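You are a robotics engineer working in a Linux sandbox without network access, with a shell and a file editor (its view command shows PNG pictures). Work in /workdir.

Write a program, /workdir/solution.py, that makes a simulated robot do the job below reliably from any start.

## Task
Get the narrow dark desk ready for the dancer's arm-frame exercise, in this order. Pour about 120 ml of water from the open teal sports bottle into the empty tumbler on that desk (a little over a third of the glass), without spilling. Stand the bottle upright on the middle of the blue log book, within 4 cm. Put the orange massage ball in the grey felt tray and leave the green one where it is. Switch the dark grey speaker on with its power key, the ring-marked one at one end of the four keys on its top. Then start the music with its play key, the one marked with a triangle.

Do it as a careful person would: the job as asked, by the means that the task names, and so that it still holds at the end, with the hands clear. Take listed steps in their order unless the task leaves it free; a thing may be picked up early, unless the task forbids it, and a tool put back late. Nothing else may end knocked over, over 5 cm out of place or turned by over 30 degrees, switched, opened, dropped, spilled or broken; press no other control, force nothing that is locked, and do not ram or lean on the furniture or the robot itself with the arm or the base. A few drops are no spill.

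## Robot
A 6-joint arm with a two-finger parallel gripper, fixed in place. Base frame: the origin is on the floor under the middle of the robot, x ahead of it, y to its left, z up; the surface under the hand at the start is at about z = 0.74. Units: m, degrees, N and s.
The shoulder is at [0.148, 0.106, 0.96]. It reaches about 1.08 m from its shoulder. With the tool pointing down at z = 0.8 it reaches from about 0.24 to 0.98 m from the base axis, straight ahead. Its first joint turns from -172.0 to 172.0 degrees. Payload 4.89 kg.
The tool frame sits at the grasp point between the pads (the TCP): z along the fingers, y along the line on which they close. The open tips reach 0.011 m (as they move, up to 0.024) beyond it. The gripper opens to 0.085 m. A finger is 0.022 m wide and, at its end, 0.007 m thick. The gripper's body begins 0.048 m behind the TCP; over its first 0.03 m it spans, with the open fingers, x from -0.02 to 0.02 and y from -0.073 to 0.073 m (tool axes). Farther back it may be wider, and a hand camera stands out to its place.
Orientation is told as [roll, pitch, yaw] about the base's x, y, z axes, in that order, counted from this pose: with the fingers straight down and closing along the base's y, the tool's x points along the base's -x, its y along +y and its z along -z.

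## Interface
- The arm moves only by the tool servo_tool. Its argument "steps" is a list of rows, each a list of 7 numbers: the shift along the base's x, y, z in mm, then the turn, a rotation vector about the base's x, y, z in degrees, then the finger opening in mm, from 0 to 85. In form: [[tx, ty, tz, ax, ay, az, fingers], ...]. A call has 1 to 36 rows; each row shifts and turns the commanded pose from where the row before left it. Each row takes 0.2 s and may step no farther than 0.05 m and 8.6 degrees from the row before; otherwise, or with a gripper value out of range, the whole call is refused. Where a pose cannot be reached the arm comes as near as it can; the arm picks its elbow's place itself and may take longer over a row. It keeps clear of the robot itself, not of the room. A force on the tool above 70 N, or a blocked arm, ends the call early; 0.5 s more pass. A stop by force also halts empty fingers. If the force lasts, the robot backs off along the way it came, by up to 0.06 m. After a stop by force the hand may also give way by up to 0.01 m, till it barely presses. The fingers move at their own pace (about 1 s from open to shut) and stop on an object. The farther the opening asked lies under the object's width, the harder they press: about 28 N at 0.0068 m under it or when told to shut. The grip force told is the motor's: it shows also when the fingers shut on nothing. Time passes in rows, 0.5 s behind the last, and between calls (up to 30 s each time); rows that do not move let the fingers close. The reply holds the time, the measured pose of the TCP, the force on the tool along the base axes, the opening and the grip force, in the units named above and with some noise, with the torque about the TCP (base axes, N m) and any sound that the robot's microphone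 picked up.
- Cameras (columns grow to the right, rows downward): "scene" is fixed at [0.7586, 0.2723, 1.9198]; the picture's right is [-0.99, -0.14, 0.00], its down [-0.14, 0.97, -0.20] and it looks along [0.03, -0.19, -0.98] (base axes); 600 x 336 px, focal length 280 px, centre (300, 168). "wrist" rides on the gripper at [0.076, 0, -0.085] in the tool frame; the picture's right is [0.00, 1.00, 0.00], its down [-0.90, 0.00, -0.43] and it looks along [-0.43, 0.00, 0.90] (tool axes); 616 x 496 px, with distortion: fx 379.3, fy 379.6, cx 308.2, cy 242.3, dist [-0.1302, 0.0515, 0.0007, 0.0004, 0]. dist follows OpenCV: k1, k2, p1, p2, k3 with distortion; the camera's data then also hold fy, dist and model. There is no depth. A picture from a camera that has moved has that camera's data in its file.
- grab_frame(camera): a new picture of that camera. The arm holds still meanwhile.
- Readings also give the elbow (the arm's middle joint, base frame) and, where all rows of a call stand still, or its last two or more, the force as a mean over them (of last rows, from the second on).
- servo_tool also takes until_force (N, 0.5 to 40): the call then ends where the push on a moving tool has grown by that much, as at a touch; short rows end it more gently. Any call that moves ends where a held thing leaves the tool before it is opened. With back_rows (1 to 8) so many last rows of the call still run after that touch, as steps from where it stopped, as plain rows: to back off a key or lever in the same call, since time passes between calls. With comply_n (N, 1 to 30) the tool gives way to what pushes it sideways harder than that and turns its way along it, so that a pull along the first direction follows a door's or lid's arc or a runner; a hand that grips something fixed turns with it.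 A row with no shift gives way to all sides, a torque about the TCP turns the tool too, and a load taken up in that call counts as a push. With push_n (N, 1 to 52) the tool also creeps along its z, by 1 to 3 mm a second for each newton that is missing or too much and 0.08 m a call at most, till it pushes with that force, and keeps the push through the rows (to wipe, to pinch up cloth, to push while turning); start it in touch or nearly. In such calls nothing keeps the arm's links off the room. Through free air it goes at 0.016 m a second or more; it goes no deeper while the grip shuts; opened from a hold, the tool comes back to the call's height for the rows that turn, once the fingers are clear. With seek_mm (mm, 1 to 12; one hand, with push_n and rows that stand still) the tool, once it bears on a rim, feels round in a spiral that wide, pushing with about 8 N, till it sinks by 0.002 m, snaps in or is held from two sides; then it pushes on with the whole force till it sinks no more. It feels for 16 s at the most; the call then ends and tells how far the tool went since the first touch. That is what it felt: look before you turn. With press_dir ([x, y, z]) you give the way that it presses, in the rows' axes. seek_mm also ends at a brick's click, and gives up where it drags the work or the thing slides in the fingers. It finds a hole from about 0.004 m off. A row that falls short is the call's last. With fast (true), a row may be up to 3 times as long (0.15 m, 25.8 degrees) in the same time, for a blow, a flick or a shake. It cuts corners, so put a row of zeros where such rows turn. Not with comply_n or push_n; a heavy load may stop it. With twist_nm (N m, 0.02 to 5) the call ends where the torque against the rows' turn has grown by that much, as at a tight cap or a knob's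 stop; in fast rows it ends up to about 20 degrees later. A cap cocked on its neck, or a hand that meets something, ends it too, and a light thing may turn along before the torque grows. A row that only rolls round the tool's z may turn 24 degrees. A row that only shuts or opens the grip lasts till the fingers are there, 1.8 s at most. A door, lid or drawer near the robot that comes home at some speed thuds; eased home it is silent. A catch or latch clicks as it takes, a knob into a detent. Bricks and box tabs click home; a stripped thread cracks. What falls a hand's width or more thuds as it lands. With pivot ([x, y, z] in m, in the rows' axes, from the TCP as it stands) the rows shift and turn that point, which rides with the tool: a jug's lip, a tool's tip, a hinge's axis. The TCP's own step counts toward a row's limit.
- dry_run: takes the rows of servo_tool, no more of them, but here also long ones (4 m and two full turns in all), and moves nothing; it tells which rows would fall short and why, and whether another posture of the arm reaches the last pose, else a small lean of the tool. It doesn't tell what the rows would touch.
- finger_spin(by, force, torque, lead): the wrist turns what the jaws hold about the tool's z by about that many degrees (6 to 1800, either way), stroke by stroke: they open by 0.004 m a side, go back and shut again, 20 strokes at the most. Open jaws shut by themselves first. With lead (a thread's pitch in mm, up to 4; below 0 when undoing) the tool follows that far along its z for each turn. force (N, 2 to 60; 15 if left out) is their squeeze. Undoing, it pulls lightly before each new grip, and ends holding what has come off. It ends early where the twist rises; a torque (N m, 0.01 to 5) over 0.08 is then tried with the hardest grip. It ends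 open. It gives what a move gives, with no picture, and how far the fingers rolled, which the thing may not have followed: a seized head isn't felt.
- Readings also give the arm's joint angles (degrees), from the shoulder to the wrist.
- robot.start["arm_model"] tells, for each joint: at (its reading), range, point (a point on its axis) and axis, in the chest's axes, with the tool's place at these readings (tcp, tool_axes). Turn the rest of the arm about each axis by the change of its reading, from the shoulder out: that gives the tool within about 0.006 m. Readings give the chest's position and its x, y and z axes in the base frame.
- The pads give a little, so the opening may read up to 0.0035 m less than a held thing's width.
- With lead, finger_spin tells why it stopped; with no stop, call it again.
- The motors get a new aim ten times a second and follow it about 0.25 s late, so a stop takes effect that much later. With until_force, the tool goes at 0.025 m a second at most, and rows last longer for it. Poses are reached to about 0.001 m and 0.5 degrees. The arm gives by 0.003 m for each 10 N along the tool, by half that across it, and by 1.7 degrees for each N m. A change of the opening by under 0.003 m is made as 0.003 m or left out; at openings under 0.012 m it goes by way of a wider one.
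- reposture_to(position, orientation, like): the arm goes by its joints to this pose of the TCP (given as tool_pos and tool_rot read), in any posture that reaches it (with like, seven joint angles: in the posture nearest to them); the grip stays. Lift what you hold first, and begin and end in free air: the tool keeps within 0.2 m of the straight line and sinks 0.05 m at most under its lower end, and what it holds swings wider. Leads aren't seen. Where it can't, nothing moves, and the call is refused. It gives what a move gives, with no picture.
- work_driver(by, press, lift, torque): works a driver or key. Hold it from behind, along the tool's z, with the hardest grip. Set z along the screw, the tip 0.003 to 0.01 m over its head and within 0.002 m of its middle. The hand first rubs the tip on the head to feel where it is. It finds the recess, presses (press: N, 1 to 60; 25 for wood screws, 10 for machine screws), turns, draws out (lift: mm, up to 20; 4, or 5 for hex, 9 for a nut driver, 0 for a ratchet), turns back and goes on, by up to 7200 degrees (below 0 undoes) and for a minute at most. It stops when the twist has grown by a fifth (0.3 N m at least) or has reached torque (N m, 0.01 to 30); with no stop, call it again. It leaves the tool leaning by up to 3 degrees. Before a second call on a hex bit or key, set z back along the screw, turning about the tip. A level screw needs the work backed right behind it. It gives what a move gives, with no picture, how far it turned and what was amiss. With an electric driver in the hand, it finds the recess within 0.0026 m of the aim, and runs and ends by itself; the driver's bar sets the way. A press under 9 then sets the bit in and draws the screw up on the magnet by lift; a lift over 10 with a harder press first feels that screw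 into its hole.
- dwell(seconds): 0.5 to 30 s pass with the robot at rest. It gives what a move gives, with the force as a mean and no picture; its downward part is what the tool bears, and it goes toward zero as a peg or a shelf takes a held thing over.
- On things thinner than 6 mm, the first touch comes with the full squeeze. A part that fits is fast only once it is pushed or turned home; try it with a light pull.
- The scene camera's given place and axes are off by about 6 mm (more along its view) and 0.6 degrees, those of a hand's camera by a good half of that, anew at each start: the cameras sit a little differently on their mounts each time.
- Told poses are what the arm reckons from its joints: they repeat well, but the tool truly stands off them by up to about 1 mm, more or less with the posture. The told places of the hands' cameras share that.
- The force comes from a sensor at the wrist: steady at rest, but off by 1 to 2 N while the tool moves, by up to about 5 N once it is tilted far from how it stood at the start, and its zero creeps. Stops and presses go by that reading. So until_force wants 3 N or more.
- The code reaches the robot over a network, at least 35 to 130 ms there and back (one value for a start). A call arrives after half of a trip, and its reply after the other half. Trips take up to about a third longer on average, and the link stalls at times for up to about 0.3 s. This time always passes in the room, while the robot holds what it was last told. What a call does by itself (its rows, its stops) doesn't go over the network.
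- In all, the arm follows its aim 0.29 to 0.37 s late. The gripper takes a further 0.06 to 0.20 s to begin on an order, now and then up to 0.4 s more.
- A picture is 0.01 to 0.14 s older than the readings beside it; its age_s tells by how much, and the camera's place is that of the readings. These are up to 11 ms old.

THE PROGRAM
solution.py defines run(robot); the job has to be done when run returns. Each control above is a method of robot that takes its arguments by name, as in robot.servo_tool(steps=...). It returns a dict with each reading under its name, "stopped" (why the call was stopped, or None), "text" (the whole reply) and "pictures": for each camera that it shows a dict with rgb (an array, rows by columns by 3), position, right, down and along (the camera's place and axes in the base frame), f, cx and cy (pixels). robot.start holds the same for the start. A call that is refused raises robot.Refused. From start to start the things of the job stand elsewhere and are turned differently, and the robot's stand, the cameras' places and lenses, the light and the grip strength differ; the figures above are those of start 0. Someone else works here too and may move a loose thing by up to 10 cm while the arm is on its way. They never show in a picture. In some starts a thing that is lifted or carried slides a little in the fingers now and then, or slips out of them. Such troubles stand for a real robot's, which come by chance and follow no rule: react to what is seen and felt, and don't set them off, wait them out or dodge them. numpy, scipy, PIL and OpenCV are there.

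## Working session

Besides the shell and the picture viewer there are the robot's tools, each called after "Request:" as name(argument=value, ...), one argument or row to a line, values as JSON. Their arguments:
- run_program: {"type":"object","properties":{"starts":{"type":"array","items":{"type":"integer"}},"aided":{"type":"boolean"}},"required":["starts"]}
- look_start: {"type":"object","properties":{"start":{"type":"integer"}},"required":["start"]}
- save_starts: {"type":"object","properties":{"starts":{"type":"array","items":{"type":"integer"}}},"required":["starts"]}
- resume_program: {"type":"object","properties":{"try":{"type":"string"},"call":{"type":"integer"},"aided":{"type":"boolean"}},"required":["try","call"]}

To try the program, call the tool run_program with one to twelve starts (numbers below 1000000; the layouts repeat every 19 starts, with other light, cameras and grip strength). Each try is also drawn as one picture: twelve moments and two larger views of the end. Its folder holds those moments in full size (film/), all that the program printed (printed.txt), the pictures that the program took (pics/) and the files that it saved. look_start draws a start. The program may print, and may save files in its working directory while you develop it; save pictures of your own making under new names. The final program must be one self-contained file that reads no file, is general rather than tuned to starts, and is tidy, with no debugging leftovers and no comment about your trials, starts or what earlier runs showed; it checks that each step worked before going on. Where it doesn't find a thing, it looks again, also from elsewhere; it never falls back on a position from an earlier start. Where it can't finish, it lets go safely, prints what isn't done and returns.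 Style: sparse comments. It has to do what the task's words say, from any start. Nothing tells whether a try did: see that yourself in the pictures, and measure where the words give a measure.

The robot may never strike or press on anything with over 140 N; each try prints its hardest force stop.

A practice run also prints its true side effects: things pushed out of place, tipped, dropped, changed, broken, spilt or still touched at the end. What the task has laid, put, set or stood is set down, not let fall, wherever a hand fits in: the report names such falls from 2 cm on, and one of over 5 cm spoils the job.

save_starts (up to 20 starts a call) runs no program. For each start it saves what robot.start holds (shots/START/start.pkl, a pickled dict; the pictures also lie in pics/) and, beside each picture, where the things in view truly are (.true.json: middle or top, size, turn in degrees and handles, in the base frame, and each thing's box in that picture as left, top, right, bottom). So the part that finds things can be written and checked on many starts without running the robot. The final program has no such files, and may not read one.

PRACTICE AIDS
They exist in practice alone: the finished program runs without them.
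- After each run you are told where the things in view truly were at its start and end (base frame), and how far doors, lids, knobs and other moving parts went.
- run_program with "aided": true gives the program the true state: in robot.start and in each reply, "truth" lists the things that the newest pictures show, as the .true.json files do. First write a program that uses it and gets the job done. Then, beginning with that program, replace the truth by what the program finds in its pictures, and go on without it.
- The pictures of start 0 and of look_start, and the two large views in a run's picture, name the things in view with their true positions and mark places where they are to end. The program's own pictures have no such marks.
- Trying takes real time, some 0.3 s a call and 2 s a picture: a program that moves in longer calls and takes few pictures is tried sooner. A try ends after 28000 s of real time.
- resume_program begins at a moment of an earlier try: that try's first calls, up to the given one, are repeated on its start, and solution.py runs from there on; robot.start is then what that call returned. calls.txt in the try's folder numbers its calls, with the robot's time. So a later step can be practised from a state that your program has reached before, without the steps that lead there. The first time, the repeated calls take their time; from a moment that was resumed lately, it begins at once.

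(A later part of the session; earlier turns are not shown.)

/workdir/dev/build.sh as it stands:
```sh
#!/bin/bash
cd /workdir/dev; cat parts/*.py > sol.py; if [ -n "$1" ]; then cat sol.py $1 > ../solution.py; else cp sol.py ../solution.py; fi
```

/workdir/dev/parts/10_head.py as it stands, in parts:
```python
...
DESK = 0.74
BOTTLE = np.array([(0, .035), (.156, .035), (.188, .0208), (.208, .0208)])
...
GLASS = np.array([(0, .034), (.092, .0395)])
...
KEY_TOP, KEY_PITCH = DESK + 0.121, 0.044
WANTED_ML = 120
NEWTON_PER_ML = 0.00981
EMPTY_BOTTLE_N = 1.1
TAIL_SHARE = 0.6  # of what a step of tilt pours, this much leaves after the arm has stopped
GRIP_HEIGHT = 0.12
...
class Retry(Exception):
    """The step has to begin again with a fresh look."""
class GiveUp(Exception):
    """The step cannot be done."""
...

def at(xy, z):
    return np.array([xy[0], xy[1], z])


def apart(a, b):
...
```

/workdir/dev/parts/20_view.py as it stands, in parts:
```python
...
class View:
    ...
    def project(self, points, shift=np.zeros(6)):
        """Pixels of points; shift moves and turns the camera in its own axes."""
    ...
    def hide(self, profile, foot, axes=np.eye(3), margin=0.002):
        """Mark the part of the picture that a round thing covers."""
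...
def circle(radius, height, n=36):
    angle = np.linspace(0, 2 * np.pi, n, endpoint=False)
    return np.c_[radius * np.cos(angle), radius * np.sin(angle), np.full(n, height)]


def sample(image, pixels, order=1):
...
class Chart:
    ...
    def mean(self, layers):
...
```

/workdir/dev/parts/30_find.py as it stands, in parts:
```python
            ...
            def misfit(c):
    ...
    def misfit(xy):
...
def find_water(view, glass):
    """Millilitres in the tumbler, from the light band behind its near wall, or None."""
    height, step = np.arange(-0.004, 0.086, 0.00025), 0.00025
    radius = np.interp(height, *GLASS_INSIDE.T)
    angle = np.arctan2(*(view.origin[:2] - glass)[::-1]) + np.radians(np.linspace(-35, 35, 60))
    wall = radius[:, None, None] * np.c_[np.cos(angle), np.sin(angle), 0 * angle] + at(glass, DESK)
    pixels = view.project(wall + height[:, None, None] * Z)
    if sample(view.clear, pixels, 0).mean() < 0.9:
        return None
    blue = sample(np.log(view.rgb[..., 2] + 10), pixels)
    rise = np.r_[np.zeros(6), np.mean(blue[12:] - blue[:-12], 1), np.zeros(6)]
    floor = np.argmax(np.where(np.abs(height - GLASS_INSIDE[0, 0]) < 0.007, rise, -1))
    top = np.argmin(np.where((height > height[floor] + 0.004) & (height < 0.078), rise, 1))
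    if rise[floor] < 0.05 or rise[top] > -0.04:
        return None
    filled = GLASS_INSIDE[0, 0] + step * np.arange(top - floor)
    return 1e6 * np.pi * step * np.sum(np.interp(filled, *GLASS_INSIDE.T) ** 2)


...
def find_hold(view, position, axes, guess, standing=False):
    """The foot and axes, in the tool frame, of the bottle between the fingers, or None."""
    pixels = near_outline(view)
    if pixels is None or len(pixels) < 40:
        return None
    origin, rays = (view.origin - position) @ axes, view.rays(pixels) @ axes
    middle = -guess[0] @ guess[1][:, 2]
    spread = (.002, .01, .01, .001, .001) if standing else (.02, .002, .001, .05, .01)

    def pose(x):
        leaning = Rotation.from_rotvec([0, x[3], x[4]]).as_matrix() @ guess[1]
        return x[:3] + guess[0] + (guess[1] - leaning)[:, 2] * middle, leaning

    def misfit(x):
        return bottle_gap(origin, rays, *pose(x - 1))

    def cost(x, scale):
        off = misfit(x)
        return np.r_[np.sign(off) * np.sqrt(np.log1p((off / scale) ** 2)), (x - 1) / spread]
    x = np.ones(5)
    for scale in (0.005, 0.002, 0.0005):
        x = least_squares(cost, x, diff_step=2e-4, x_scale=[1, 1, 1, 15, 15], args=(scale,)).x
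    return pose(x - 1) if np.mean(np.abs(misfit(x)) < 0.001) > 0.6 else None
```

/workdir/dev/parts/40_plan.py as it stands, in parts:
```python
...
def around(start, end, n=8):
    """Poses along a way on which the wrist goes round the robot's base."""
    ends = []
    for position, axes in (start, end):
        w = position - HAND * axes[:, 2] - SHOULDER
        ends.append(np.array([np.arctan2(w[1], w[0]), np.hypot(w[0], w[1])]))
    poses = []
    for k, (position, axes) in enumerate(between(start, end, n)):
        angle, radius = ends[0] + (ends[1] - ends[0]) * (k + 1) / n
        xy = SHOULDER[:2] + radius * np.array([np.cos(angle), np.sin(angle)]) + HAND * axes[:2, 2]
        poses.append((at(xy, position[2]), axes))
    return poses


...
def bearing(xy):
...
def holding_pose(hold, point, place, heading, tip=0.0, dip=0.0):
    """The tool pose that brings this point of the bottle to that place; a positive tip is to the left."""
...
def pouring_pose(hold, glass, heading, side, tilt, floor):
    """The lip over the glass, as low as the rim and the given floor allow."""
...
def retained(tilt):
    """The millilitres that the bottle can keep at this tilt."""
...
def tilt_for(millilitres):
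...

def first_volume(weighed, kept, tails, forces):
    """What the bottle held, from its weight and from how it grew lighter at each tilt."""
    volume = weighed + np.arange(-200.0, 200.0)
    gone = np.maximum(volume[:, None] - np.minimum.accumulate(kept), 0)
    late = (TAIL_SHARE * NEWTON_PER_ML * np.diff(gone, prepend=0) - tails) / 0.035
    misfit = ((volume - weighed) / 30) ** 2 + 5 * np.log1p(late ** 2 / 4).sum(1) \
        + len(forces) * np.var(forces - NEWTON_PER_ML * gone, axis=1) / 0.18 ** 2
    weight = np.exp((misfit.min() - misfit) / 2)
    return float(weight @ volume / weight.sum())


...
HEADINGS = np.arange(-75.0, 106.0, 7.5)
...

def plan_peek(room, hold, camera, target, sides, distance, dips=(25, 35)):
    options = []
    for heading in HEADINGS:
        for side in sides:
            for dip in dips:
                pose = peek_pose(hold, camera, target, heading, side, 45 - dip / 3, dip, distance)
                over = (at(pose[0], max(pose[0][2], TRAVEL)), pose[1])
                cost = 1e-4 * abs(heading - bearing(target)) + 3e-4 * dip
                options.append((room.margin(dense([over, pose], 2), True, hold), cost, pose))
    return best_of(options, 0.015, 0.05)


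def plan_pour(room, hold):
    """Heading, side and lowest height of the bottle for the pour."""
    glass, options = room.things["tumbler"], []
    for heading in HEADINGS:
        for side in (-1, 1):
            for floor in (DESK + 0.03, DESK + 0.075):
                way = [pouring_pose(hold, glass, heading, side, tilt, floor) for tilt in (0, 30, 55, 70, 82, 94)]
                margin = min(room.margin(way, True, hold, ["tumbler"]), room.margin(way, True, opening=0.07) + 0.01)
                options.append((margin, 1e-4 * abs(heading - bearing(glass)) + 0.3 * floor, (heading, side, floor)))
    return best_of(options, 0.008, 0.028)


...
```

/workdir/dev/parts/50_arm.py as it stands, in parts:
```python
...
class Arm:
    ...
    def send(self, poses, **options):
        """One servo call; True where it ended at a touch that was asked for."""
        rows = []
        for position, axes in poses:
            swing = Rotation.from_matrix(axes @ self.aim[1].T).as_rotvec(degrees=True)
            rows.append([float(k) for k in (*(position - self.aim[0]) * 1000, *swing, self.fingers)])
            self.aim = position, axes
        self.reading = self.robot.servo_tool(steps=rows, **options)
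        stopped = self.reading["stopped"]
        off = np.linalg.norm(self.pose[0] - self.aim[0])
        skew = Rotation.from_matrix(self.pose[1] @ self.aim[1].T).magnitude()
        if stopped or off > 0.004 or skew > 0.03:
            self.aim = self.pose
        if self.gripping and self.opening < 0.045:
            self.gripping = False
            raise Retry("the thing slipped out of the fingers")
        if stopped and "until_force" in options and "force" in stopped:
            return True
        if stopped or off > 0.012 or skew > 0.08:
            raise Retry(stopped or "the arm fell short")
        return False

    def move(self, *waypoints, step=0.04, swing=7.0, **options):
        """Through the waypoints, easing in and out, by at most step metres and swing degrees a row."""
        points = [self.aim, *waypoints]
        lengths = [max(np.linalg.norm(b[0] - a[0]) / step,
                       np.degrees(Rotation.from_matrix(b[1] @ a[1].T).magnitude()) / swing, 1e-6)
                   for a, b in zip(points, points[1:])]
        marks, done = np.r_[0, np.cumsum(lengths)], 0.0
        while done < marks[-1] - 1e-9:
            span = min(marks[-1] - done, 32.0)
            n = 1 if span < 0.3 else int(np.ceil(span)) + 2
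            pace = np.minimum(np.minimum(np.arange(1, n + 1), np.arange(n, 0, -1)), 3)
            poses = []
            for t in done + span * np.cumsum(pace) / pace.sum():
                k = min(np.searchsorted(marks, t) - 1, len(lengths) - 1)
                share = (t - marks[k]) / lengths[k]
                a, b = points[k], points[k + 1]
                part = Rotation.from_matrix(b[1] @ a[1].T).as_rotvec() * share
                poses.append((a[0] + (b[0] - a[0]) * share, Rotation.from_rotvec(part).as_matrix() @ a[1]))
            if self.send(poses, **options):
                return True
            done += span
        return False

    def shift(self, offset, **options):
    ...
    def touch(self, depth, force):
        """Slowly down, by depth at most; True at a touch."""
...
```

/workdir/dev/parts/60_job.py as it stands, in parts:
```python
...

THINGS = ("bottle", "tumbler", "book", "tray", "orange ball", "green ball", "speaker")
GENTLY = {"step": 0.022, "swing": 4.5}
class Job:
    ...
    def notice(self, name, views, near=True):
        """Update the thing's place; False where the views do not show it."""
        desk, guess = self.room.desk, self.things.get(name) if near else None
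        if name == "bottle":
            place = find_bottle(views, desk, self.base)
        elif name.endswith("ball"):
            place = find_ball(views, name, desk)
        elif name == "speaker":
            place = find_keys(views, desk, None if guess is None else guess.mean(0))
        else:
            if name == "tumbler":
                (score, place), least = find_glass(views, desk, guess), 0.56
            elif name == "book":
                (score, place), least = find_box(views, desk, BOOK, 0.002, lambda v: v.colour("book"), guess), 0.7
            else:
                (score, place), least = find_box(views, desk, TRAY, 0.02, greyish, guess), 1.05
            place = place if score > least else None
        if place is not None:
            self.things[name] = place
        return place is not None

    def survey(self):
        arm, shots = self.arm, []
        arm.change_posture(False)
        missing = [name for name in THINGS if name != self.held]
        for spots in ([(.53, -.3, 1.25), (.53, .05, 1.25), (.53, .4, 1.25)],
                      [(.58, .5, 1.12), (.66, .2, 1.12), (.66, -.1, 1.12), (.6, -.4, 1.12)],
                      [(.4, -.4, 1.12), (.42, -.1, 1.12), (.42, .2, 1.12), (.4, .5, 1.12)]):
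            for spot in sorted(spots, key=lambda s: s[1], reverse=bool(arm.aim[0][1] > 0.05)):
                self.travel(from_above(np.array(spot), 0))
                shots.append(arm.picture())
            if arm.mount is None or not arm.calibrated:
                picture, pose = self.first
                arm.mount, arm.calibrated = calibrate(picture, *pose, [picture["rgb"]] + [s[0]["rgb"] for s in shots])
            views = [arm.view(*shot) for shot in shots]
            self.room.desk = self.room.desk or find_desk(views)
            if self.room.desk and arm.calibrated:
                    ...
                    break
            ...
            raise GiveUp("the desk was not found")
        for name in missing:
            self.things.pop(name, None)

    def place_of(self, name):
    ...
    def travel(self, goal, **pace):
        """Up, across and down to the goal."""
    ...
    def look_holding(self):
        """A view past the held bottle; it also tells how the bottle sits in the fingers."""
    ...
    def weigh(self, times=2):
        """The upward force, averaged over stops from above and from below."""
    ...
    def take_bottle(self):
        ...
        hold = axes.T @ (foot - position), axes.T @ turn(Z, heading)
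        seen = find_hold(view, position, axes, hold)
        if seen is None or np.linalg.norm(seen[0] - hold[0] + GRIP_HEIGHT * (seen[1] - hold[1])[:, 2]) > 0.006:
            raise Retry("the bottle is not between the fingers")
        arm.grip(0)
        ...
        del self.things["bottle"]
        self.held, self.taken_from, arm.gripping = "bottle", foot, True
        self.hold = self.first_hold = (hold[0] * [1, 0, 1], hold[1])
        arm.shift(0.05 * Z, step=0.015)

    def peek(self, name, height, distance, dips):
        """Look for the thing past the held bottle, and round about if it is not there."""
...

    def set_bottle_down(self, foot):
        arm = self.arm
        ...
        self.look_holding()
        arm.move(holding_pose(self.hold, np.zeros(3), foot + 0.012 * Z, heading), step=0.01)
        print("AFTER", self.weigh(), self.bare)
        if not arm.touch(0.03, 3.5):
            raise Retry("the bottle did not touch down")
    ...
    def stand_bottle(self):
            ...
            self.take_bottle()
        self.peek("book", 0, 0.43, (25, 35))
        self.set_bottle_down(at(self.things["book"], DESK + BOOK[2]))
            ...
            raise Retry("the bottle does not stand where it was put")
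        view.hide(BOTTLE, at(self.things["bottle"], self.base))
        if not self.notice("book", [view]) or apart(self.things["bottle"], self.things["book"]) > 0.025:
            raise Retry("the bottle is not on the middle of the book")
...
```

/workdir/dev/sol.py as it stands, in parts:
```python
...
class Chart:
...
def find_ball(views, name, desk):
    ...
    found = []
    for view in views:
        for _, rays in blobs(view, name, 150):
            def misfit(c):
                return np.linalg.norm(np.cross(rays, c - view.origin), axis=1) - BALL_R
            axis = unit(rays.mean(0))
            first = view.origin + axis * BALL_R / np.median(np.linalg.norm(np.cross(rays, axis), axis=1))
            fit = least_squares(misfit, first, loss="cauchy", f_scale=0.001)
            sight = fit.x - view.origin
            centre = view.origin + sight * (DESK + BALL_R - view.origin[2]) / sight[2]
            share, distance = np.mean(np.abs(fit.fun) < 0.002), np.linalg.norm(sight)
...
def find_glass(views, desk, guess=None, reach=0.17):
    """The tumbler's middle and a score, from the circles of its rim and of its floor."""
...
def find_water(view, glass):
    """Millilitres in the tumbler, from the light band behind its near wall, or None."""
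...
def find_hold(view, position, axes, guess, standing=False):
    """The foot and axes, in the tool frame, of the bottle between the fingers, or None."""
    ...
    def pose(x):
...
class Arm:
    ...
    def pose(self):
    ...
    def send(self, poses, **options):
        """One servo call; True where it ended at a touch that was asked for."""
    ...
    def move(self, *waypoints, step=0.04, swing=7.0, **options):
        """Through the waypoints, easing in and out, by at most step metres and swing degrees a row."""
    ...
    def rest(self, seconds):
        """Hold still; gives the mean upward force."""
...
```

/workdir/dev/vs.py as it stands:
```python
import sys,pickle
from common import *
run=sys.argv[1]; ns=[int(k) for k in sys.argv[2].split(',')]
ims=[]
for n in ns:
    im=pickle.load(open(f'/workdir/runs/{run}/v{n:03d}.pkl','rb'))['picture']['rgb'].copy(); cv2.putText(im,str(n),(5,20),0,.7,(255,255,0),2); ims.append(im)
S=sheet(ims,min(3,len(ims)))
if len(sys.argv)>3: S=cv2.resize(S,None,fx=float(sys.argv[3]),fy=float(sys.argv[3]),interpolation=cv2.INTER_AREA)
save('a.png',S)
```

```bash
cd /workdir/dev && python - <<'E'
p='/workdir/dev/parts/60_job.py'; s=open(p).read()
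s=s.replace('THINGS = ("bottle", "tumbler", "book", "tray", "orange ball", "green ball", "speaker")','THINGS = ("speaker", "bottle", "orange ball", "green ball", "book", "tray", "tumbler")')
s=s.replace('''        else:
            if name == "tumbler":
                (score, place), least = find_glass(views, desk, guess), 0.56
''','''        else:
            for view in views:
                for key in self.things.get("speaker", ()):
                    view.hide([(0, 0.048), (KEY_TOP - DESK, 0.048)], at(key, DESK))
                if "bottle" in self.things:
                    view.hide(BOTTLE, at(self.things["bottle"], self.base))
            if name == "tumbler":
                (score, place), least = find_glass(views, desk, guess), 0.6
''').replace("guess), 0.7\n","guess), 0.68\n").replace("guess), 1.05\n","guess), 1.1\n")
s=s.replace('''        missing = [name for name in THINGS if name != self.held]
''','''        missing = list(THINGS)
        self.things.clear()
''').replace('''        for name in missing:
            self.things.pop(name, None)
''','')
s=s.replace('''        seen = find_hold(view, position, axes, hold)
        if seen is None or np.linalg.norm(seen[0] - hold[0] + GRIP_HEIGHT * (seen[1] - hold[1])[:, 2]) > 0.006:
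''','''        seen = find_hold(view, position, axes, hold, standing=True)
        if seen is None or np.linalg.norm(seen[0] - hold[0]) > 0.007:
''').replace("(hold[0] * [1, 0, 1], hold[1])","(seen[0] * [1, 0, 1], hold[1])")
i=s.index('    def peek(self'); j=s.index('    def set_bottle_down')
s=s[:i]+'''    def peek(self, name, height, distance, dips=(25, 35), sides=(-1, 1)):
        """Look for the thing past the held bottle, and round about if it is not there."""
        offsets = [(0, 0), (0, .08), (0, -.08), (.08, 0), (-.08, 0)]
        for _ in range(8):
            target = at(self.place_of(name)[:2] + offsets[0], DESK + height)
            self.travel(plan_peek(self.room, self.hold, self.arm.mount[0], target, sides, distance, dips), **GENTLY)
            view = self.look_holding()
            if not self.notice(name, [view]):
                offsets.pop(0)
                if not offsets:
                    break
            elif apart(self.things[name], target) < 0.025:
                return view
            else:
                offsets.insert(0, (0, 0))
        raise Retry(f"the {name} is not where it was")

    def tilt(self):
        return float(np.degrees(np.arccos((self.arm.pose[1] @ self.hold[1])[2, 2])))

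    def tip_in(self, content, doubt):
        """Tilt in small steps until the wanted amount is out; gives what the bottle keeps."""
        arm = self.arm

        def tipped(tilt):
            return pouring_pose(self.hold, self.things["tumbler"], heading, side, tilt, floor)
        keep = content + 10 + 2 * doubt
        ready = min(tilt_for(keep + 50), 62)
        for _ in range(4):
            self.peek("tumbler", 0.05, 0.34)
            heading, side, floor = plan_pour(self.room, self.hold)
            self.travel(tipped(35), **GENTLY)
            arm.move(*map(tipped, np.linspace(35, ready, 6)), step=0.012, swing=2.5)
            score, place = find_glass([self.look_holding()], self.room.desk, self.things["tumbler"], 0.08)
            if score > 0.36 and apart(place, self.things["tumbler"]) < 0.008:
                break
            arm.move(*map(tipped, np.linspace(ready, 35, 6)), **GENTLY)
        else:
            raise Retry("the tumbler is not under the bottle's mouth")
        arm.move(*map(tipped, np.linspace(ready, tilt_for(keep + 20), 6)), step=0.008, swing=1.5)
        arm.rest(1.5)
        before, kept, tails, forces = self.poured, [], [], []
        while self.poured < WANTED_ML - 5 and keep > 20:
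            arm.send([tipped(tilt_for(keep))])
            early = arm.rest(0.5)
            arm.rest(1.0)
            forces.append(arm.rest(1.5))
            tails.append(forces[-1] - early)
            kept.append(retained(self.tilt()))
            volume = first_volume(content, doubt, kept, np.array(tails), np.array(forces))
            self.poured = before + max(volume - min(kept), 0)
            print("STEP", round(self.tilt(), 2), round(kept[-1]), round(tails[-1], 3), round(forces[-1], 2), round(volume), round(content))
            keep -= min(22, WANTED_ML - self.poured)
        arm.rest(1.5)
        arm.move(*map(tipped, np.linspace(self.tilt(), 35, 10)), step=0.015, swing=3.5)
        return min(kept, default=content)

    def weigh_water(self):
        self.travel(holding_pose(self.hold, np.zeros(3), self.taken_from + 0.13 * Z, self.heading), **GENTLY)
        return (self.bare - self.weigh() - EMPTY_BOTTLE_N) / NEWTON_PER_ML

    def pour(self):
        self.place_of("tumbler")
        if self.held != "bottle":
            self.take_bottle()
        content, doubt = self.weigh_water(), 30
        total = content + self.poured
        for _ in range(3):
            if self.poured < WANTED_ML - 15:
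                content, doubt = self.tip_in(content, doubt), 8
            seen = find_water(self.peek("tumbler", 0.045, 0.25, (15, 25)), self.things["tumbler"])
            lost = total - self.weigh_water()
            print("POURED", round(self.poured), "seen", seen, "lost", round(lost), "total", round(total))
            if seen is not None and abs(seen - lost) < 45:
                self.poured = seen
            elif lost < WANTED_ML - 50:
                self.poured, content, doubt = max(lost, 0), total - lost, 30
            if self.poured > WANTED_ML - 15:
                return
        raise GiveUp("too little water came out")

'''+s[j:]
s=s.replace('self.held, self.taken_from, arm.gripping = "bottle", foot, True','self.held, self.taken_from, self.heading, arm.gripping = "bottle", foot, heading, True')
s=s.replace('''        print("AFTER", self.weigh(), self.bare)
''','')
s=s.replace('self.peek("book", 0, 0.43, (25, 35))','self.peek("book", 0, 0.43)')
s=s.replace('''        view.hide(BOTTLE, at(self.things["bottle"], self.base))
        if not self.notice("book"''','''        if not self.notice("book"''')
open(p,'w').write(s)
p='/workdir/dev/parts/40_plan.py'; s=open(p).read()
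s=s.replace("def first_volume(weighed, kept, tails, forces):","def first_volume(weighed, doubt, kept, tails, forces):").replace("((volume - weighed) / 30)","((volume - weighed) / doubt)")
open(p,'w').write(s)
E
sed -i 's/EMPTY_BOTTLE_N = 1.1/EMPTY_BOTTLE_N = 1.28/' parts/10_head.py; sed -i 's/print(.   ., name, round(r\[0\], 2) if name in (.find_glass., .find_box.) else r)/print("   ", name, (round(r[0], 2), r[1]) if name in ("find_glass", "find_box") else r)/' dbg.py; ./build.sh dbg.py
```

```text
(no output)
```

Request:
run_program(
  starts=[1],
)

```text
start 1: the program ran to its end; ended at 438 s after 263 calls; force stops 0; side effects: none; picture: runs/008_start1/film.png
truly, at the start (base frame, m): sports bottle middle [0.674, 0.434, 0.844], turned -148.0 degrees; tumbler middle [0.573, 0.065, 0.786], turned 146.0 degrees; practice log book middle [0.827, 0.201, 0.746], turned -36.0 degrees; massage ball middle [0.597, -0.121, 0.771], turned 117.0 degrees; felt tray middle [0.81, -0.086, 0.755], turned -174.0 degrees; massage ball middle [0.57, -0.308, 0.771], turned 180.0 degrees
truly, at the end (base frame, m): sports bottle middle [0.824, 0.2, 0.856], turned 180.0 degrees; tumbler middle [0.573, 0.065, 0.786], turned 146.0 degrees; practice log book middle [0.827, 0.201, 0.746], turned -36.0 degrees; massage ball middle [0.807, -0.086, 0.776], turned 117.0 degrees; felt tray middle [0.81, -0.086, 0.755], turned -174.0 degrees; speaker power key middle [0.847, -0.306, 0.859], slid to -0.0 (shut 0.0, open 0.002); speaker play key middle [0.82, -0.341, 0.859], slid to -0.0 (shut 0.0, open 0.002); speaker volume down key middle [0.793, -0.376, 0.859], slid to -0.0 (shut 0.0, open 0.002); speaker volume up key middle [0.766, -0.41, 0.859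], slid to -0.0 (shut 0.0, open 0.002); portable speaker middle [0.796, -0.351, 0.799], turned -128.0 degrees; massage ball middle [0.57, -0.308, 0.771], turned 180.0 degrees
truly, parts that move: speaker power key slides from 0 (shut) to 2 (open) mm: -0 at the start, -0 to 1.3 on the way, -0 at the end; speaker play key slides from 0 (shut) to 2 (open) mm: -0 at the start, -0 to 1.2 on the way, -0 at the end; desk drawer slides from 0 (shut) to 300 (open) mm: 0 at the start, 0 to 0 on the way, 0 at the end; speaker volume down key slides from 0 (shut) to 2 (open) mm: -0 at the start, -0 to -0 on the way, -0 at the end; speaker volume up key slides from 0 (shut) to 2 (open) mm: -0 at the start, -0 to -0 on the way, -0 at the end
25 -0.04 -12.45 269 271
STEP 80.87 297 0.04 -12.25 272 271
STEP 81.68 277 -0.02 -12.42 254 271
STEP 82.77 251 0.15 -11.95 278 271
STEP 83.58 231 0.08 -12.06 277 271
STEP 84.37 213 0.13 -11.69 278 271
STEP 85.29 191 0.07 -11.79 276 271
STEP 86.57 161 0.15 -11.42 276 271
STEP 86.57 161 0.08 -11.3 276 271
STEP 86.57 161 -0.06 -11.41 275 271
STEP 87.19 147 0.08 -11.25 275 271
  hold v24 [-0.1314  0.0017  0.0158] [ 0.988 -0.009 -0.152] 0.0673
    find_glass (0.77, array([0.572, 0.066]))
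t=318.3 v[24] tumbler True [0.572 0.066]
  weigh -10.155 t=333.9
POURED 128 seen 125.91003602085013 lost 212 total 271
  hold v25 [-0.1324 -0.0002  0.0205] [ 0.982  0.002 -0.189] 0.0673
    find_box (1.59, array([  0.825,   0.201, 144.   ]))
t=339.0 v[25] book True [  0.825   0.201 144.   ]
    plan_set_down 15.0
  hold v26 [-0.1369 -0.      0.0183] [ 0.984  0.    -0.18 ] 0.0673
  touch True [0.8315 0.2019 0.8903] [10.3, 0.2, -7.6] heard=None
  grip (85,) 0.0851 0.0
t=358.4 v[27] bottle True [0.8229 0.2011]
    find_box (1.12, array([  0.825,   0.201, 144.   ]))
t=358.4 v[27] book True [  0.825   0.201 144.   ]
    plan_yaw -10.0
t=369.9 v[28] orange ball True [ 0.597  -0.1215]
t=369.9 v[28] green ball True [ 0.5701 -0.3082]
    plan_yaw -10.0
t=373.3 v[29] orange ball True [ 0.5969 -0.122 ]
t=373.3 v[29] green ball True [ 0.5698 -0.3085]
    plan_yaw -10.0
t=376.3 v[30] orange ball True [ 0.5968 -0.1212]
t=376.3 v[30] green ball False 
  grip (0,) 0.0584 24.2
    find_box (1.64, array([ 0.807, -0.087,  4.   ]))
t=383.6 v[31] tray True [ 0.807 -0.087  4.   ]
    plan_yaw -10.0
  touch True [ 0.8077 -0.0872  0.7795] [-0.4, 0.5, 0.7] heard=None
  grip (85,) 0.0851 0.1
t=397.1 v[32] orange ball True [ 0.8087 -0.0871]
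t=401.9 v[33] speaker True [ 0.8476 -0.3069  0.8205 -0.3416  0.7935 -0.3764  0.7664 -0.4111]
    lamp_lit False
    plan_yaw -20.0
  grip (0,) 0.0 19.2
  heard click 409.6
  touch True [ 0.8475 -0.3067  0.883 ] [0.3, 0.4, 2.0] heard=click
  grip (85,) 0.0851 0.0
t=417.1 v[34] speaker True [ 0.8478 -0.3069  0.8208 -0.3416  0.7937 -0.3764  0.7667 -0.4111]
    lamp_lit True
t=419.3 v[35] speaker True [ 0.848  -0.3069  0.8208 -0.3415  0.7937 -0.376   0.7665 -0.4106]
    lamp_lit False
    plan_yaw -20.0
  grip (0,) 0.0 16.2
  heard click 426.6
  touch True [ 0.8206 -0.3415  0.8833] [-0.5, 0.6, 2.2] heard=click
  grip (85,) 0.0851 0.1
t=434.0 v[36] speaker True [ 0.848  -0.3066  0.8208 -0.3412  0.7937 -0.3758  0.7665 -0.4104]
    lamp_lit True
  grip (85,) 0.0851 0.0
Done.
```

```bash
cd /workdir && grep -v "find_\|True \[" runs/008_start1/printed.txt | head -90
```

```text
t=28.1 v[4] tumbler False 
  weigh -8.235 t=38.6
t=39.7 v[5] tumbler False 
  grip (0,) 0.0693 24.5
  weigh -12.105 t=59.2
  hold v7 [-0.1415  0.0005 -0.0017] [ 1.    -0.002  0.   ] 0.068
    plan_pour (np.float64(7.5), -1, 0.815)
  hold v8 [-0.1423  0.0008  0.002 ] [ 1.    -0.004 -0.017] 0.0677
  hold v9 [-0.1421  0.001   0.0023] [ 1.    -0.007 -0.026] 0.0677
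    plan_pour (np.float64(7.5), -1, 0.815)
  hold v10 [-0.1422  0.0016  0.0039] [ 0.999 -0.009 -0.032] 0.0677
  hold v11 [-0.143   0.0005  0.0099] [ 0.996 -0.003 -0.092] 0.0673
    plan_pour (np.float64(7.5), -1, 0.815)
  hold v12 [-0.143   0.0004  0.011 ] [ 0.995 -0.002 -0.097] 0.0673
  hold v13 [-0.1431  0.0004  0.0116] [ 0.995 -0.002 -0.101] 0.0673
    plan_pour (np.float64(7.5), -1, 0.815)
  hold v14 [-0.1432  0.0007  0.0087] [ 0.996 -0.003 -0.084] 0.0673
Trying again: the tumbler is not under the bottle's mouth
    plan_set_down 37.5
  hold v15 [-0.143  -0.0017  0.0162] [ 0.993  0.009 -0.122] 0.0673
  grip (85,) 0.0848 0.1
  grip (85,) 0.0848 0.1
t=181.6 v[19] tumbler False 
  weigh -8.295 t=192.2
t=193.3 v[20] tumbler False 
  grip (0,) 0.0673 24.9
  weigh -12.232 t=212.6
  hold v22 [-0.1197  0.     -0.0002] [ 1. -0.  0.] 0.0673
    plan_pour (np.float64(7.5), -1, 0.77)
  hold v23 [-0.124   0.0007  0.006 ] [ 0.999 -0.003 -0.052] 0.0673
STEP 78.97 342 0.04 -12.59 271 271
STEP 79.68 325 -0.04 -12.45 269 271
STEP 80.87 297 0.04 -12.25 272 271
STEP 81.68 277 -0.02 -12.42 254 271
STEP 82.77 251 0.15 -11.95 278 271
STEP 83.58 231 0.08 -12.06 277 271
STEP 84.37 213 0.13 -11.69 278 271
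STEP 85.29 191 0.07 -11.79 276 271
STEP 86.57 161 0.15 -11.42 276 271
STEP 86.57 161 0.08 -11.3 276 271
STEP 86.57 161 -0.06 -11.41 275 271
STEP 87.19 147 0.08 -11.25 275 271
  hold v24 [-0.1314  0.0017  0.0158] [ 0.988 -0.009 -0.152] 0.0673
  weigh -10.155 t=333.9
POURED 128 seen 125.91003602085013 lost 212 total 271
  hold v25 [-0.1324 -0.0002  0.0205] [ 0.982  0.002 -0.189] 0.0673
    plan_set_down 15.0
  hold v26 [-0.1369 -0.      0.0183] [ 0.984  0.    -0.18 ] 0.0673
  grip (85,) 0.0851 0.0
    plan_yaw -10.0
    plan_yaw -10.0
    plan_yaw -10.0
t=376.3 v[30] green ball False 
  grip (0,) 0.0584 24.2
    plan_yaw -10.0
  grip (85,) 0.0851 0.1
    lamp_lit False
    plan_yaw -20.0
  grip (0,) 0.0 19.2
  heard click 409.6
  grip (85,) 0.0851 0.0
    lamp_lit True
    lamp_lit False
    plan_yaw -20.0
  grip (0,) 0.0 16.2
  heard click 426.6
  grip (85,) 0.0851 0.1
    lamp_lit True
  grip (85,) 0.0851 0.0
Done.
```

View /workdir/runs/008_start1/film.png

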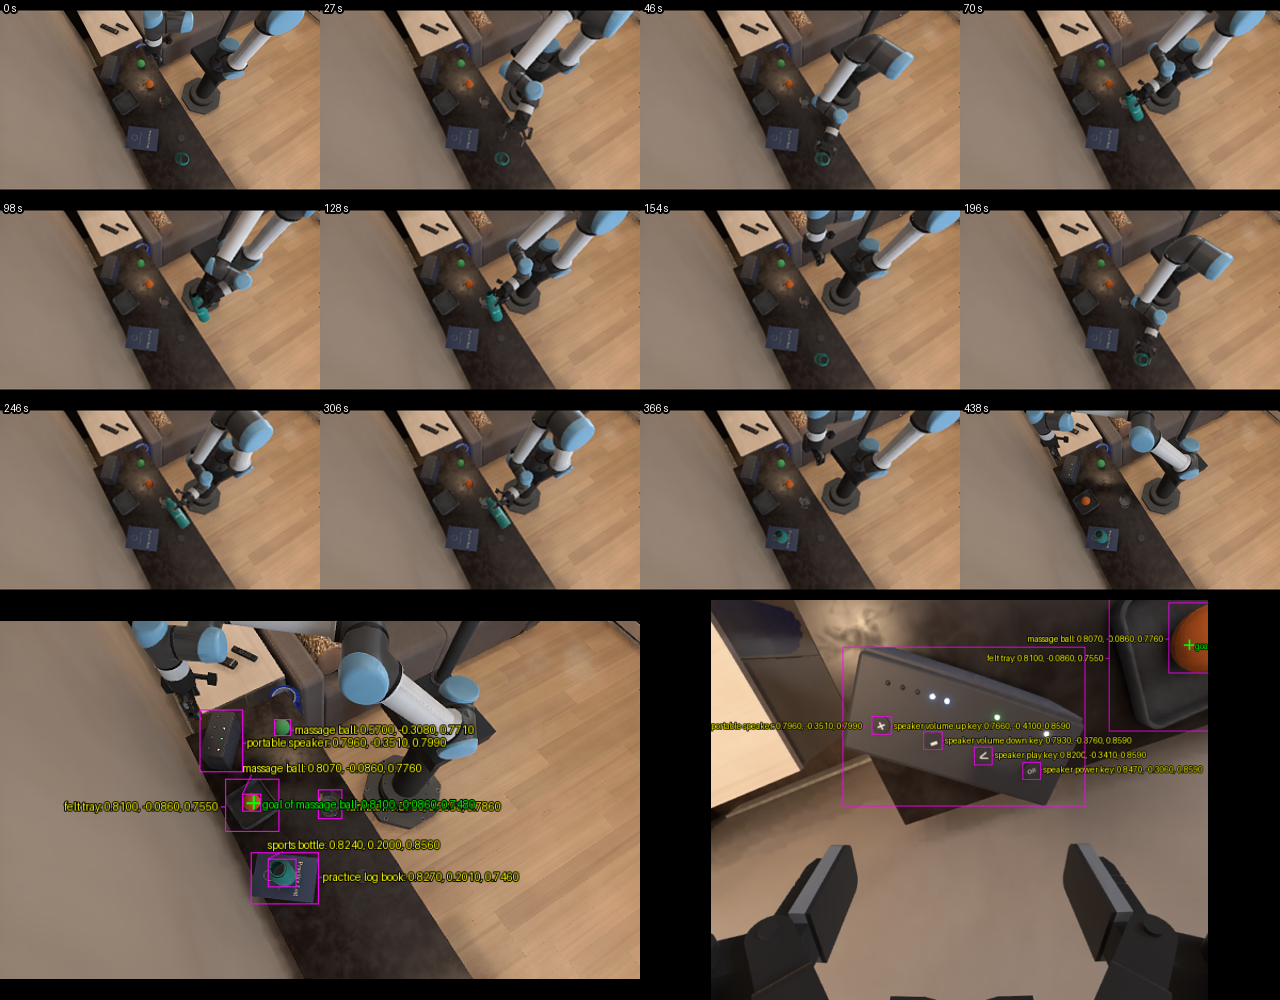

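```bash
cd /workdir && grep -A1 "hold v\(8\|10\|12\|14\|23\) " runs/008_start1/printed.txt; grep -B2 -A3 "hold v15" runs/008_start1/printed.txt;  cd dev; python vs.py 008_start1 6,7,8,23,24,26 0.8
```

```text
  hold v8 [-0.1423  0.0008  0.002 ] [ 1.    -0.004 -0.017] 0.0677
    find_glass (0.29, array([0.575, 0.066]))
--
  hold v10 [-0.1422  0.0016  0.0039] [ 0.999 -0.009 -0.032] 0.0677
    find_glass (0.3, array([0.575, 0.065]))
--
  hold v12 [-0.143   0.0004  0.011 ] [ 0.995 -0.002 -0.097] 0.0673
    find_glass (0.27, array([0.575, 0.066]))
--
  hold v14 [-0.1432  0.0007  0.0087] [ 0.996 -0.003 -0.084] 0.0673
    find_glass (0.28, array([0.575, 0.065]))
--
  hold v23 [-0.124   0.0007  0.006 ] [ 0.999 -0.003 -0.052] 0.0673
    find_glass (0.56, array([0.575, 0.066]))
Trying again: the tumbler is not under the bottle's mouth
    plan_set_down 37.5
  hold v15 [-0.143  -0.0017  0.0162] [ 0.993  0.009 -0.122] 0.0673
  touch True [0.6751 0.4358 0.8851] [11.8, -1.1, -11.0] heard=None
  grip (85,) 0.0848 0.1
  grip (85,) 0.0848 0.1
```

View /workdir/view/a.png

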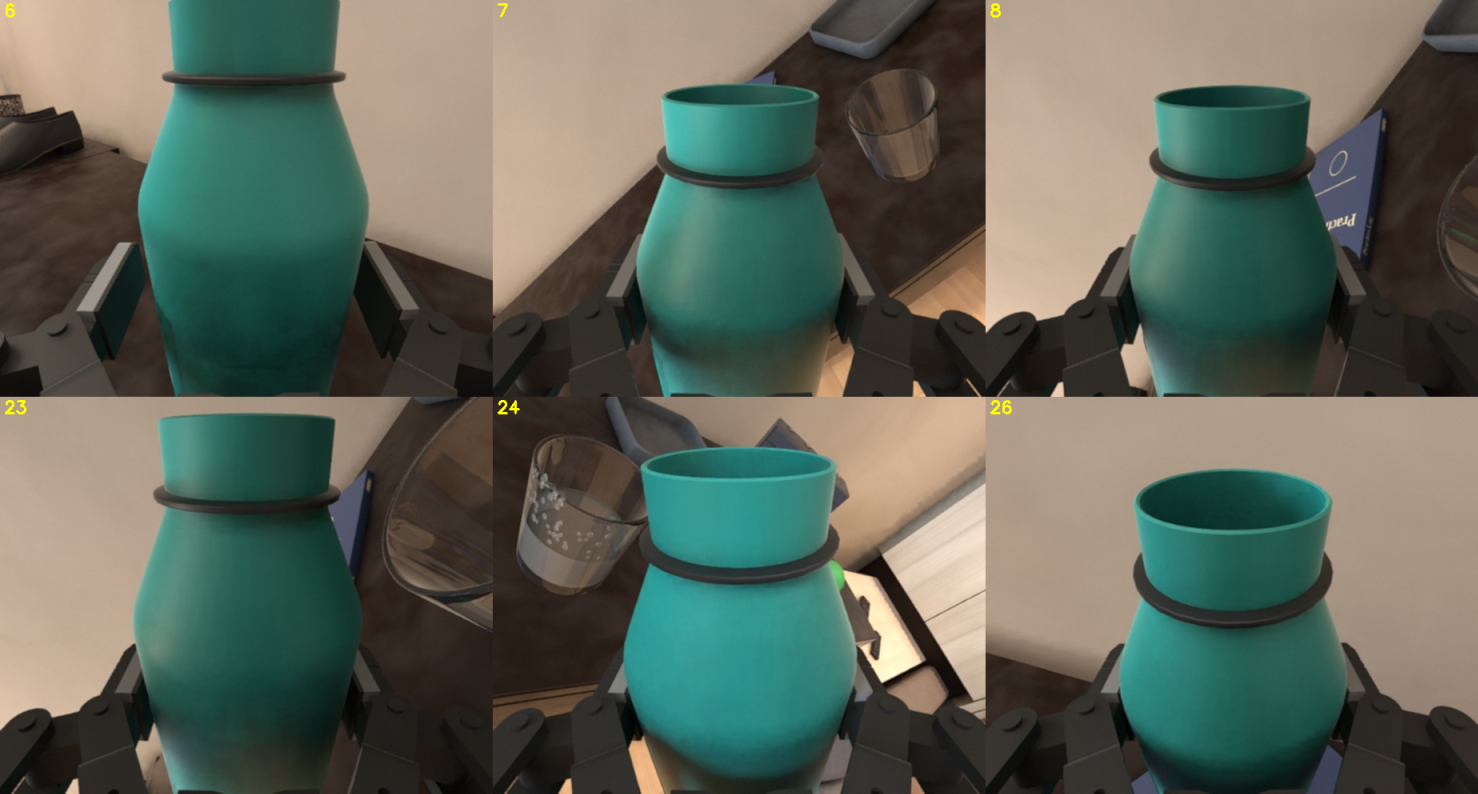

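```bash
cd /workdir/dev && python - <<'E'
p='/workdir/dev/parts/30_find.py'; s=open(p).read()
s=s.replace('''    return pose(x - 1) if np.mean(np.abs(misfit(x)) < 0.001) > 0.6 else None
''','''    return pose((x - 1) * [1, standing, 1, 1, 0]) if np.mean(np.abs(misfit(x)) < 0.001) > 0.6 else None
''')
open(p,'w').write(s)
p='/workdir/dev/parts/40_plan.py'; s=open(p).read()
s=s.replace('''def plan_peek(room, hold, camera, target, sides, distance, dips=(25, 35)):
    options = []
    for heading in HEADINGS:
        for side in sides:''','''def plan_peek(room, hold, camera, target, distance, dips, axes):
    options = []
    for heading in HEADINGS:
        for side in (-1, 1):''').replace("cost = 1e-4 * abs(heading - bearing(target)) + 3e-4 * dip","cost = 1e-4 * abs(heading - bearing(target)) + 3e-4 * dip + 5e-5 * angle(axes, pose[1])")
s=s.replace("def plan_pour(room, hold):","def plan_pour(room, hold, axes):").replace('''                options.append((margin, 1e-4 * abs(heading - bearing(glass)) + 0.3 * floor, (heading, side, floor)))''','''                cost = 1e-4 * abs(heading - bearing(glass)) + 0.3 * floor + 3e-5 * angle(axes, way[2][1])
                options.append((margin, cost, (heading, side, floor)))''')
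s=s.replace("for floor in (DESK + 0.03, DESK + 0.075):","for floor in (DESK + 0.03, DESK + 0.05, DESK + 0.08):")
open(p,'w').write(s)
p='/workdir/dev/parts/10_head.py'; s=open(p).read()
s=s.replace('''def at(xy, z):''','''def angle(axes, other):
    return np.degrees(Rotation.from_matrix(other @ axes.T).magnitude())


def at(xy, z):''')
open(p,'w').write(s)
for f in ('20_view','30_find'):
    p=f'/workdir/dev/parts/{f}.py'; s=open(p).read()
    s=s.replace("    angle = np.linspace(0, 2 * np.pi, n, endpoint=False)\n    return np.c_[radius * np.cos(angle), radius * np.sin(angle),","    phi = np.linspace(0, 2 * np.pi, n, endpoint=False)\n    return np.c_[radius * np.cos(phi), radius * np.sin(phi),")
    s=s.replace("    angle = np.arctan2(*(view","    phi = np.arctan2(*(view").replace("np.c_[np.cos(angle), np.sin(angle), 0 * angle]","np.c_[np.cos(phi), np.sin(phi), 0 * phi]")
    open(p,'w').write(s)
p='/workdir/dev/parts/40_plan.py'; s=open(p).read()
s=s.replace("        angle, radius = ends[0]","        phi, radius = ends[0]").replace("np.array([np.cos(angle), np.sin(angle)])","np.array([np.cos(phi), np.sin(phi)])")
open(p,'w').write(s)
p='/workdir/dev/parts/50_arm.py'; s=open(p).read()
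s=s.replace('''        off = np.linalg.norm(self.pose[0] - self.aim[0])
        skew = Rotation.from_matrix(self.pose[1] @ self.aim[1].T).magnitude()
        if stopped or off > 0.004 or skew > 0.03:''','''        off, skew = np.linalg.norm(self.pose[0] - self.aim[0]), angle(self.pose[1], self.aim[1])
        if stopped or off > 0.004 or skew > 1.7:''').replace("skew > 0.08","skew > 4.5")
s=s.replace('''max(np.linalg.norm(b[0] - a[0]) / step,
                       np.degrees(Rotation.from_matrix(b[1] @ a[1].T).magnitude()) / swing, 1e-6)''','''max(np.linalg.norm(b[0] - a[0]) / step, angle(a[1], b[1]) / swing, 1e-6)''')
open(p,'w').write(s)

p='/workdir/dev/parts/60_job.py'; s=open(p).read()
s=s.replace('self.held, self.taken_from, self.heading, arm.gripping = "bottle", foot, heading, True','self.held, self.taken_from, arm.gripping = "bottle", foot, True')
s=s.replace('''        arm.shift(0.05 * Z, step=0.015)
''','''        arm.shift(0.045 * Z, step=0.015)
        self.lifted = arm.aim
        self.look_holding()
''')
s=s.replace("dips=(25, 35), sides=(-1, 1)):","dips=(25, 35)):").replace("self.arm.mount[0], target, sides, distance, dips), **GENTLY)","self.arm.mount[0], target, distance, dips, self.arm.aim[1]), **GENTLY)")
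i=s.index('    def tip_in(self'); j=s.index('    def set_bottle_down')
s=s[:i]+'''    def over_glass(self):
        """False where the tumbler's rim ought to be in sight and is not."""
        view, glass = self.look_holding(), self.things["tumbler"]
        share = sample(view.clear, view.project(circle(*GLASS[-1, ::-1]) + at(glass, DESK)), 0).mean()
        score, place = find_glass([view], self.room.desk, glass, 0.07)
        print("RIM", round(share, 2), round(score, 2), round(apart(place, glass), 4))
        return share < 0.4 or (score > 0.3 and apart(place, glass) < 0.012)

    def tip_in(self, content, doubt):
        """Tilt in small steps until the wanted amount is out; gives what the bottle keeps."""
        arm = self.arm

        def tipped(tilt):
            return pouring_pose(self.hold, self.things["tumbler"], heading, side, tilt, floor)
        keep = content + 10 + 2 * doubt
        first = tilt_for(keep + 20)
        for _ in range(4):
            self.peek("tumbler", 0.05, 0.34)
            if -self.hold[0] @ self.hold[1][:, 2] > GRIP_HEIGHT + 0.018:
                raise Retry("the bottle has slid down in the fingers")
            heading, side, floor = plan_pour(self.room, self.hold, arm.aim[1])
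            self.travel(tipped(35), **GENTLY)
            ready = min(first, 62)
            arm.move(*map(tipped, np.linspace(35, ready, 6)), step=0.012, swing=2.5)
            if self.over_glass():
                break
            arm.move(*map(tipped, np.linspace(ready, 35, 6)), **GENTLY)
        else:
            raise Retry("the tumbler is not under the bottle's mouth")
        arm.move(*map(tipped, np.linspace(ready, first, 6)), step=0.008, swing=1.5)
        before, kept, tails, forces = self.poured, [], [], []
        while self.poured < WANTED_ML - 7 and keep > 20:
            self.over_glass()
            arm.send([tipped(tilt_for(keep))])
            early = arm.rest(0.5)
            arm.rest(1.0)
            forces.append(arm.rest(1.5))
            tails.append(forces[-1] - early)
            kept.append(retained(self.tilt()))
            volume = first_volume(content, doubt, kept, np.array(tails), np.array(forces))
            self.poured = before + max(volume - min(kept), 0)
            print("STEP", round(self.tilt(), 2), round(kept[-1]), round(tails[-1], 3), round(forces[-1], 2), round(volume), round(content))
            keep -= min(22, WANTED_ML - self.poured)
        arm.rest(1.5)
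        arm.move(*map(tipped, np.linspace(self.tilt(), 35, 10)), step=0.015, swing=3.5)
        return min(kept, default=content)

    def weigh_water(self):
        if self.arm.aim is not self.lifted:
            self.travel((self.lifted[0] + 0.08 * Z, self.lifted[1]), **GENTLY)
        return (self.bare - self.weigh() - EMPTY_BOTTLE_N) / NEWTON_PER_ML

    def pour(self):
        self.place_of("tumbler")
        if self.held != "bottle":
            self.take_bottle()
        content, doubt = self.weigh_water(), 30
        total = content + self.poured
        for _ in range(3):
            if self.poured < WANTED_ML - 15:
                content, doubt = self.tip_in(content, doubt), 8
            seen = find_water(self.peek("tumbler", 0.045, 0.25, (15, 25)), self.things["tumbler"])
            print("POURED", round(self.poured), "seen", seen, "total", round(total))
            if seen is not None and seen > WANTED_ML - 15:
                return
            lost = total - self.weigh_water()
            print("LOST", lost)
            if seen is not None and abs(seen - lost) < 45:
                self.poured = seen
            elif lost < WANTED_ML - 50:
                self.poured, content, doubt = max(lost, 0), total - lost, 30
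            elif self.poured > WANTED_ML - 15:
                return
        raise GiveUp("too little water came out")

'''+s[j:]
s=s.replace("foot + 0.012 * Z, heading), step=0.01)\n        if not arm.touch(0.03, 3.5)","foot + 0.014 * Z, heading), step=0.01)\n        if not arm.touch(0.03, 3.5)")
open(p,'w').write(s)
E
./build.sh dbg.py; cat > /workdir/dev/show.sh <<'E'
#!/bin/bash
# usage: show.sh RUN [pattern]
for d in $(ls -dv /workdir/runs/$1_start*); do echo "== $d"; grep -E "${2:-POURED|LOST|Trying|Giving|Done|Not done|FAILED|Traceback|Error|heard [^c]}" $d/printed.txt | cut -c1-170; done
E
chmod +x show.sh
```

```text
(no output)
```

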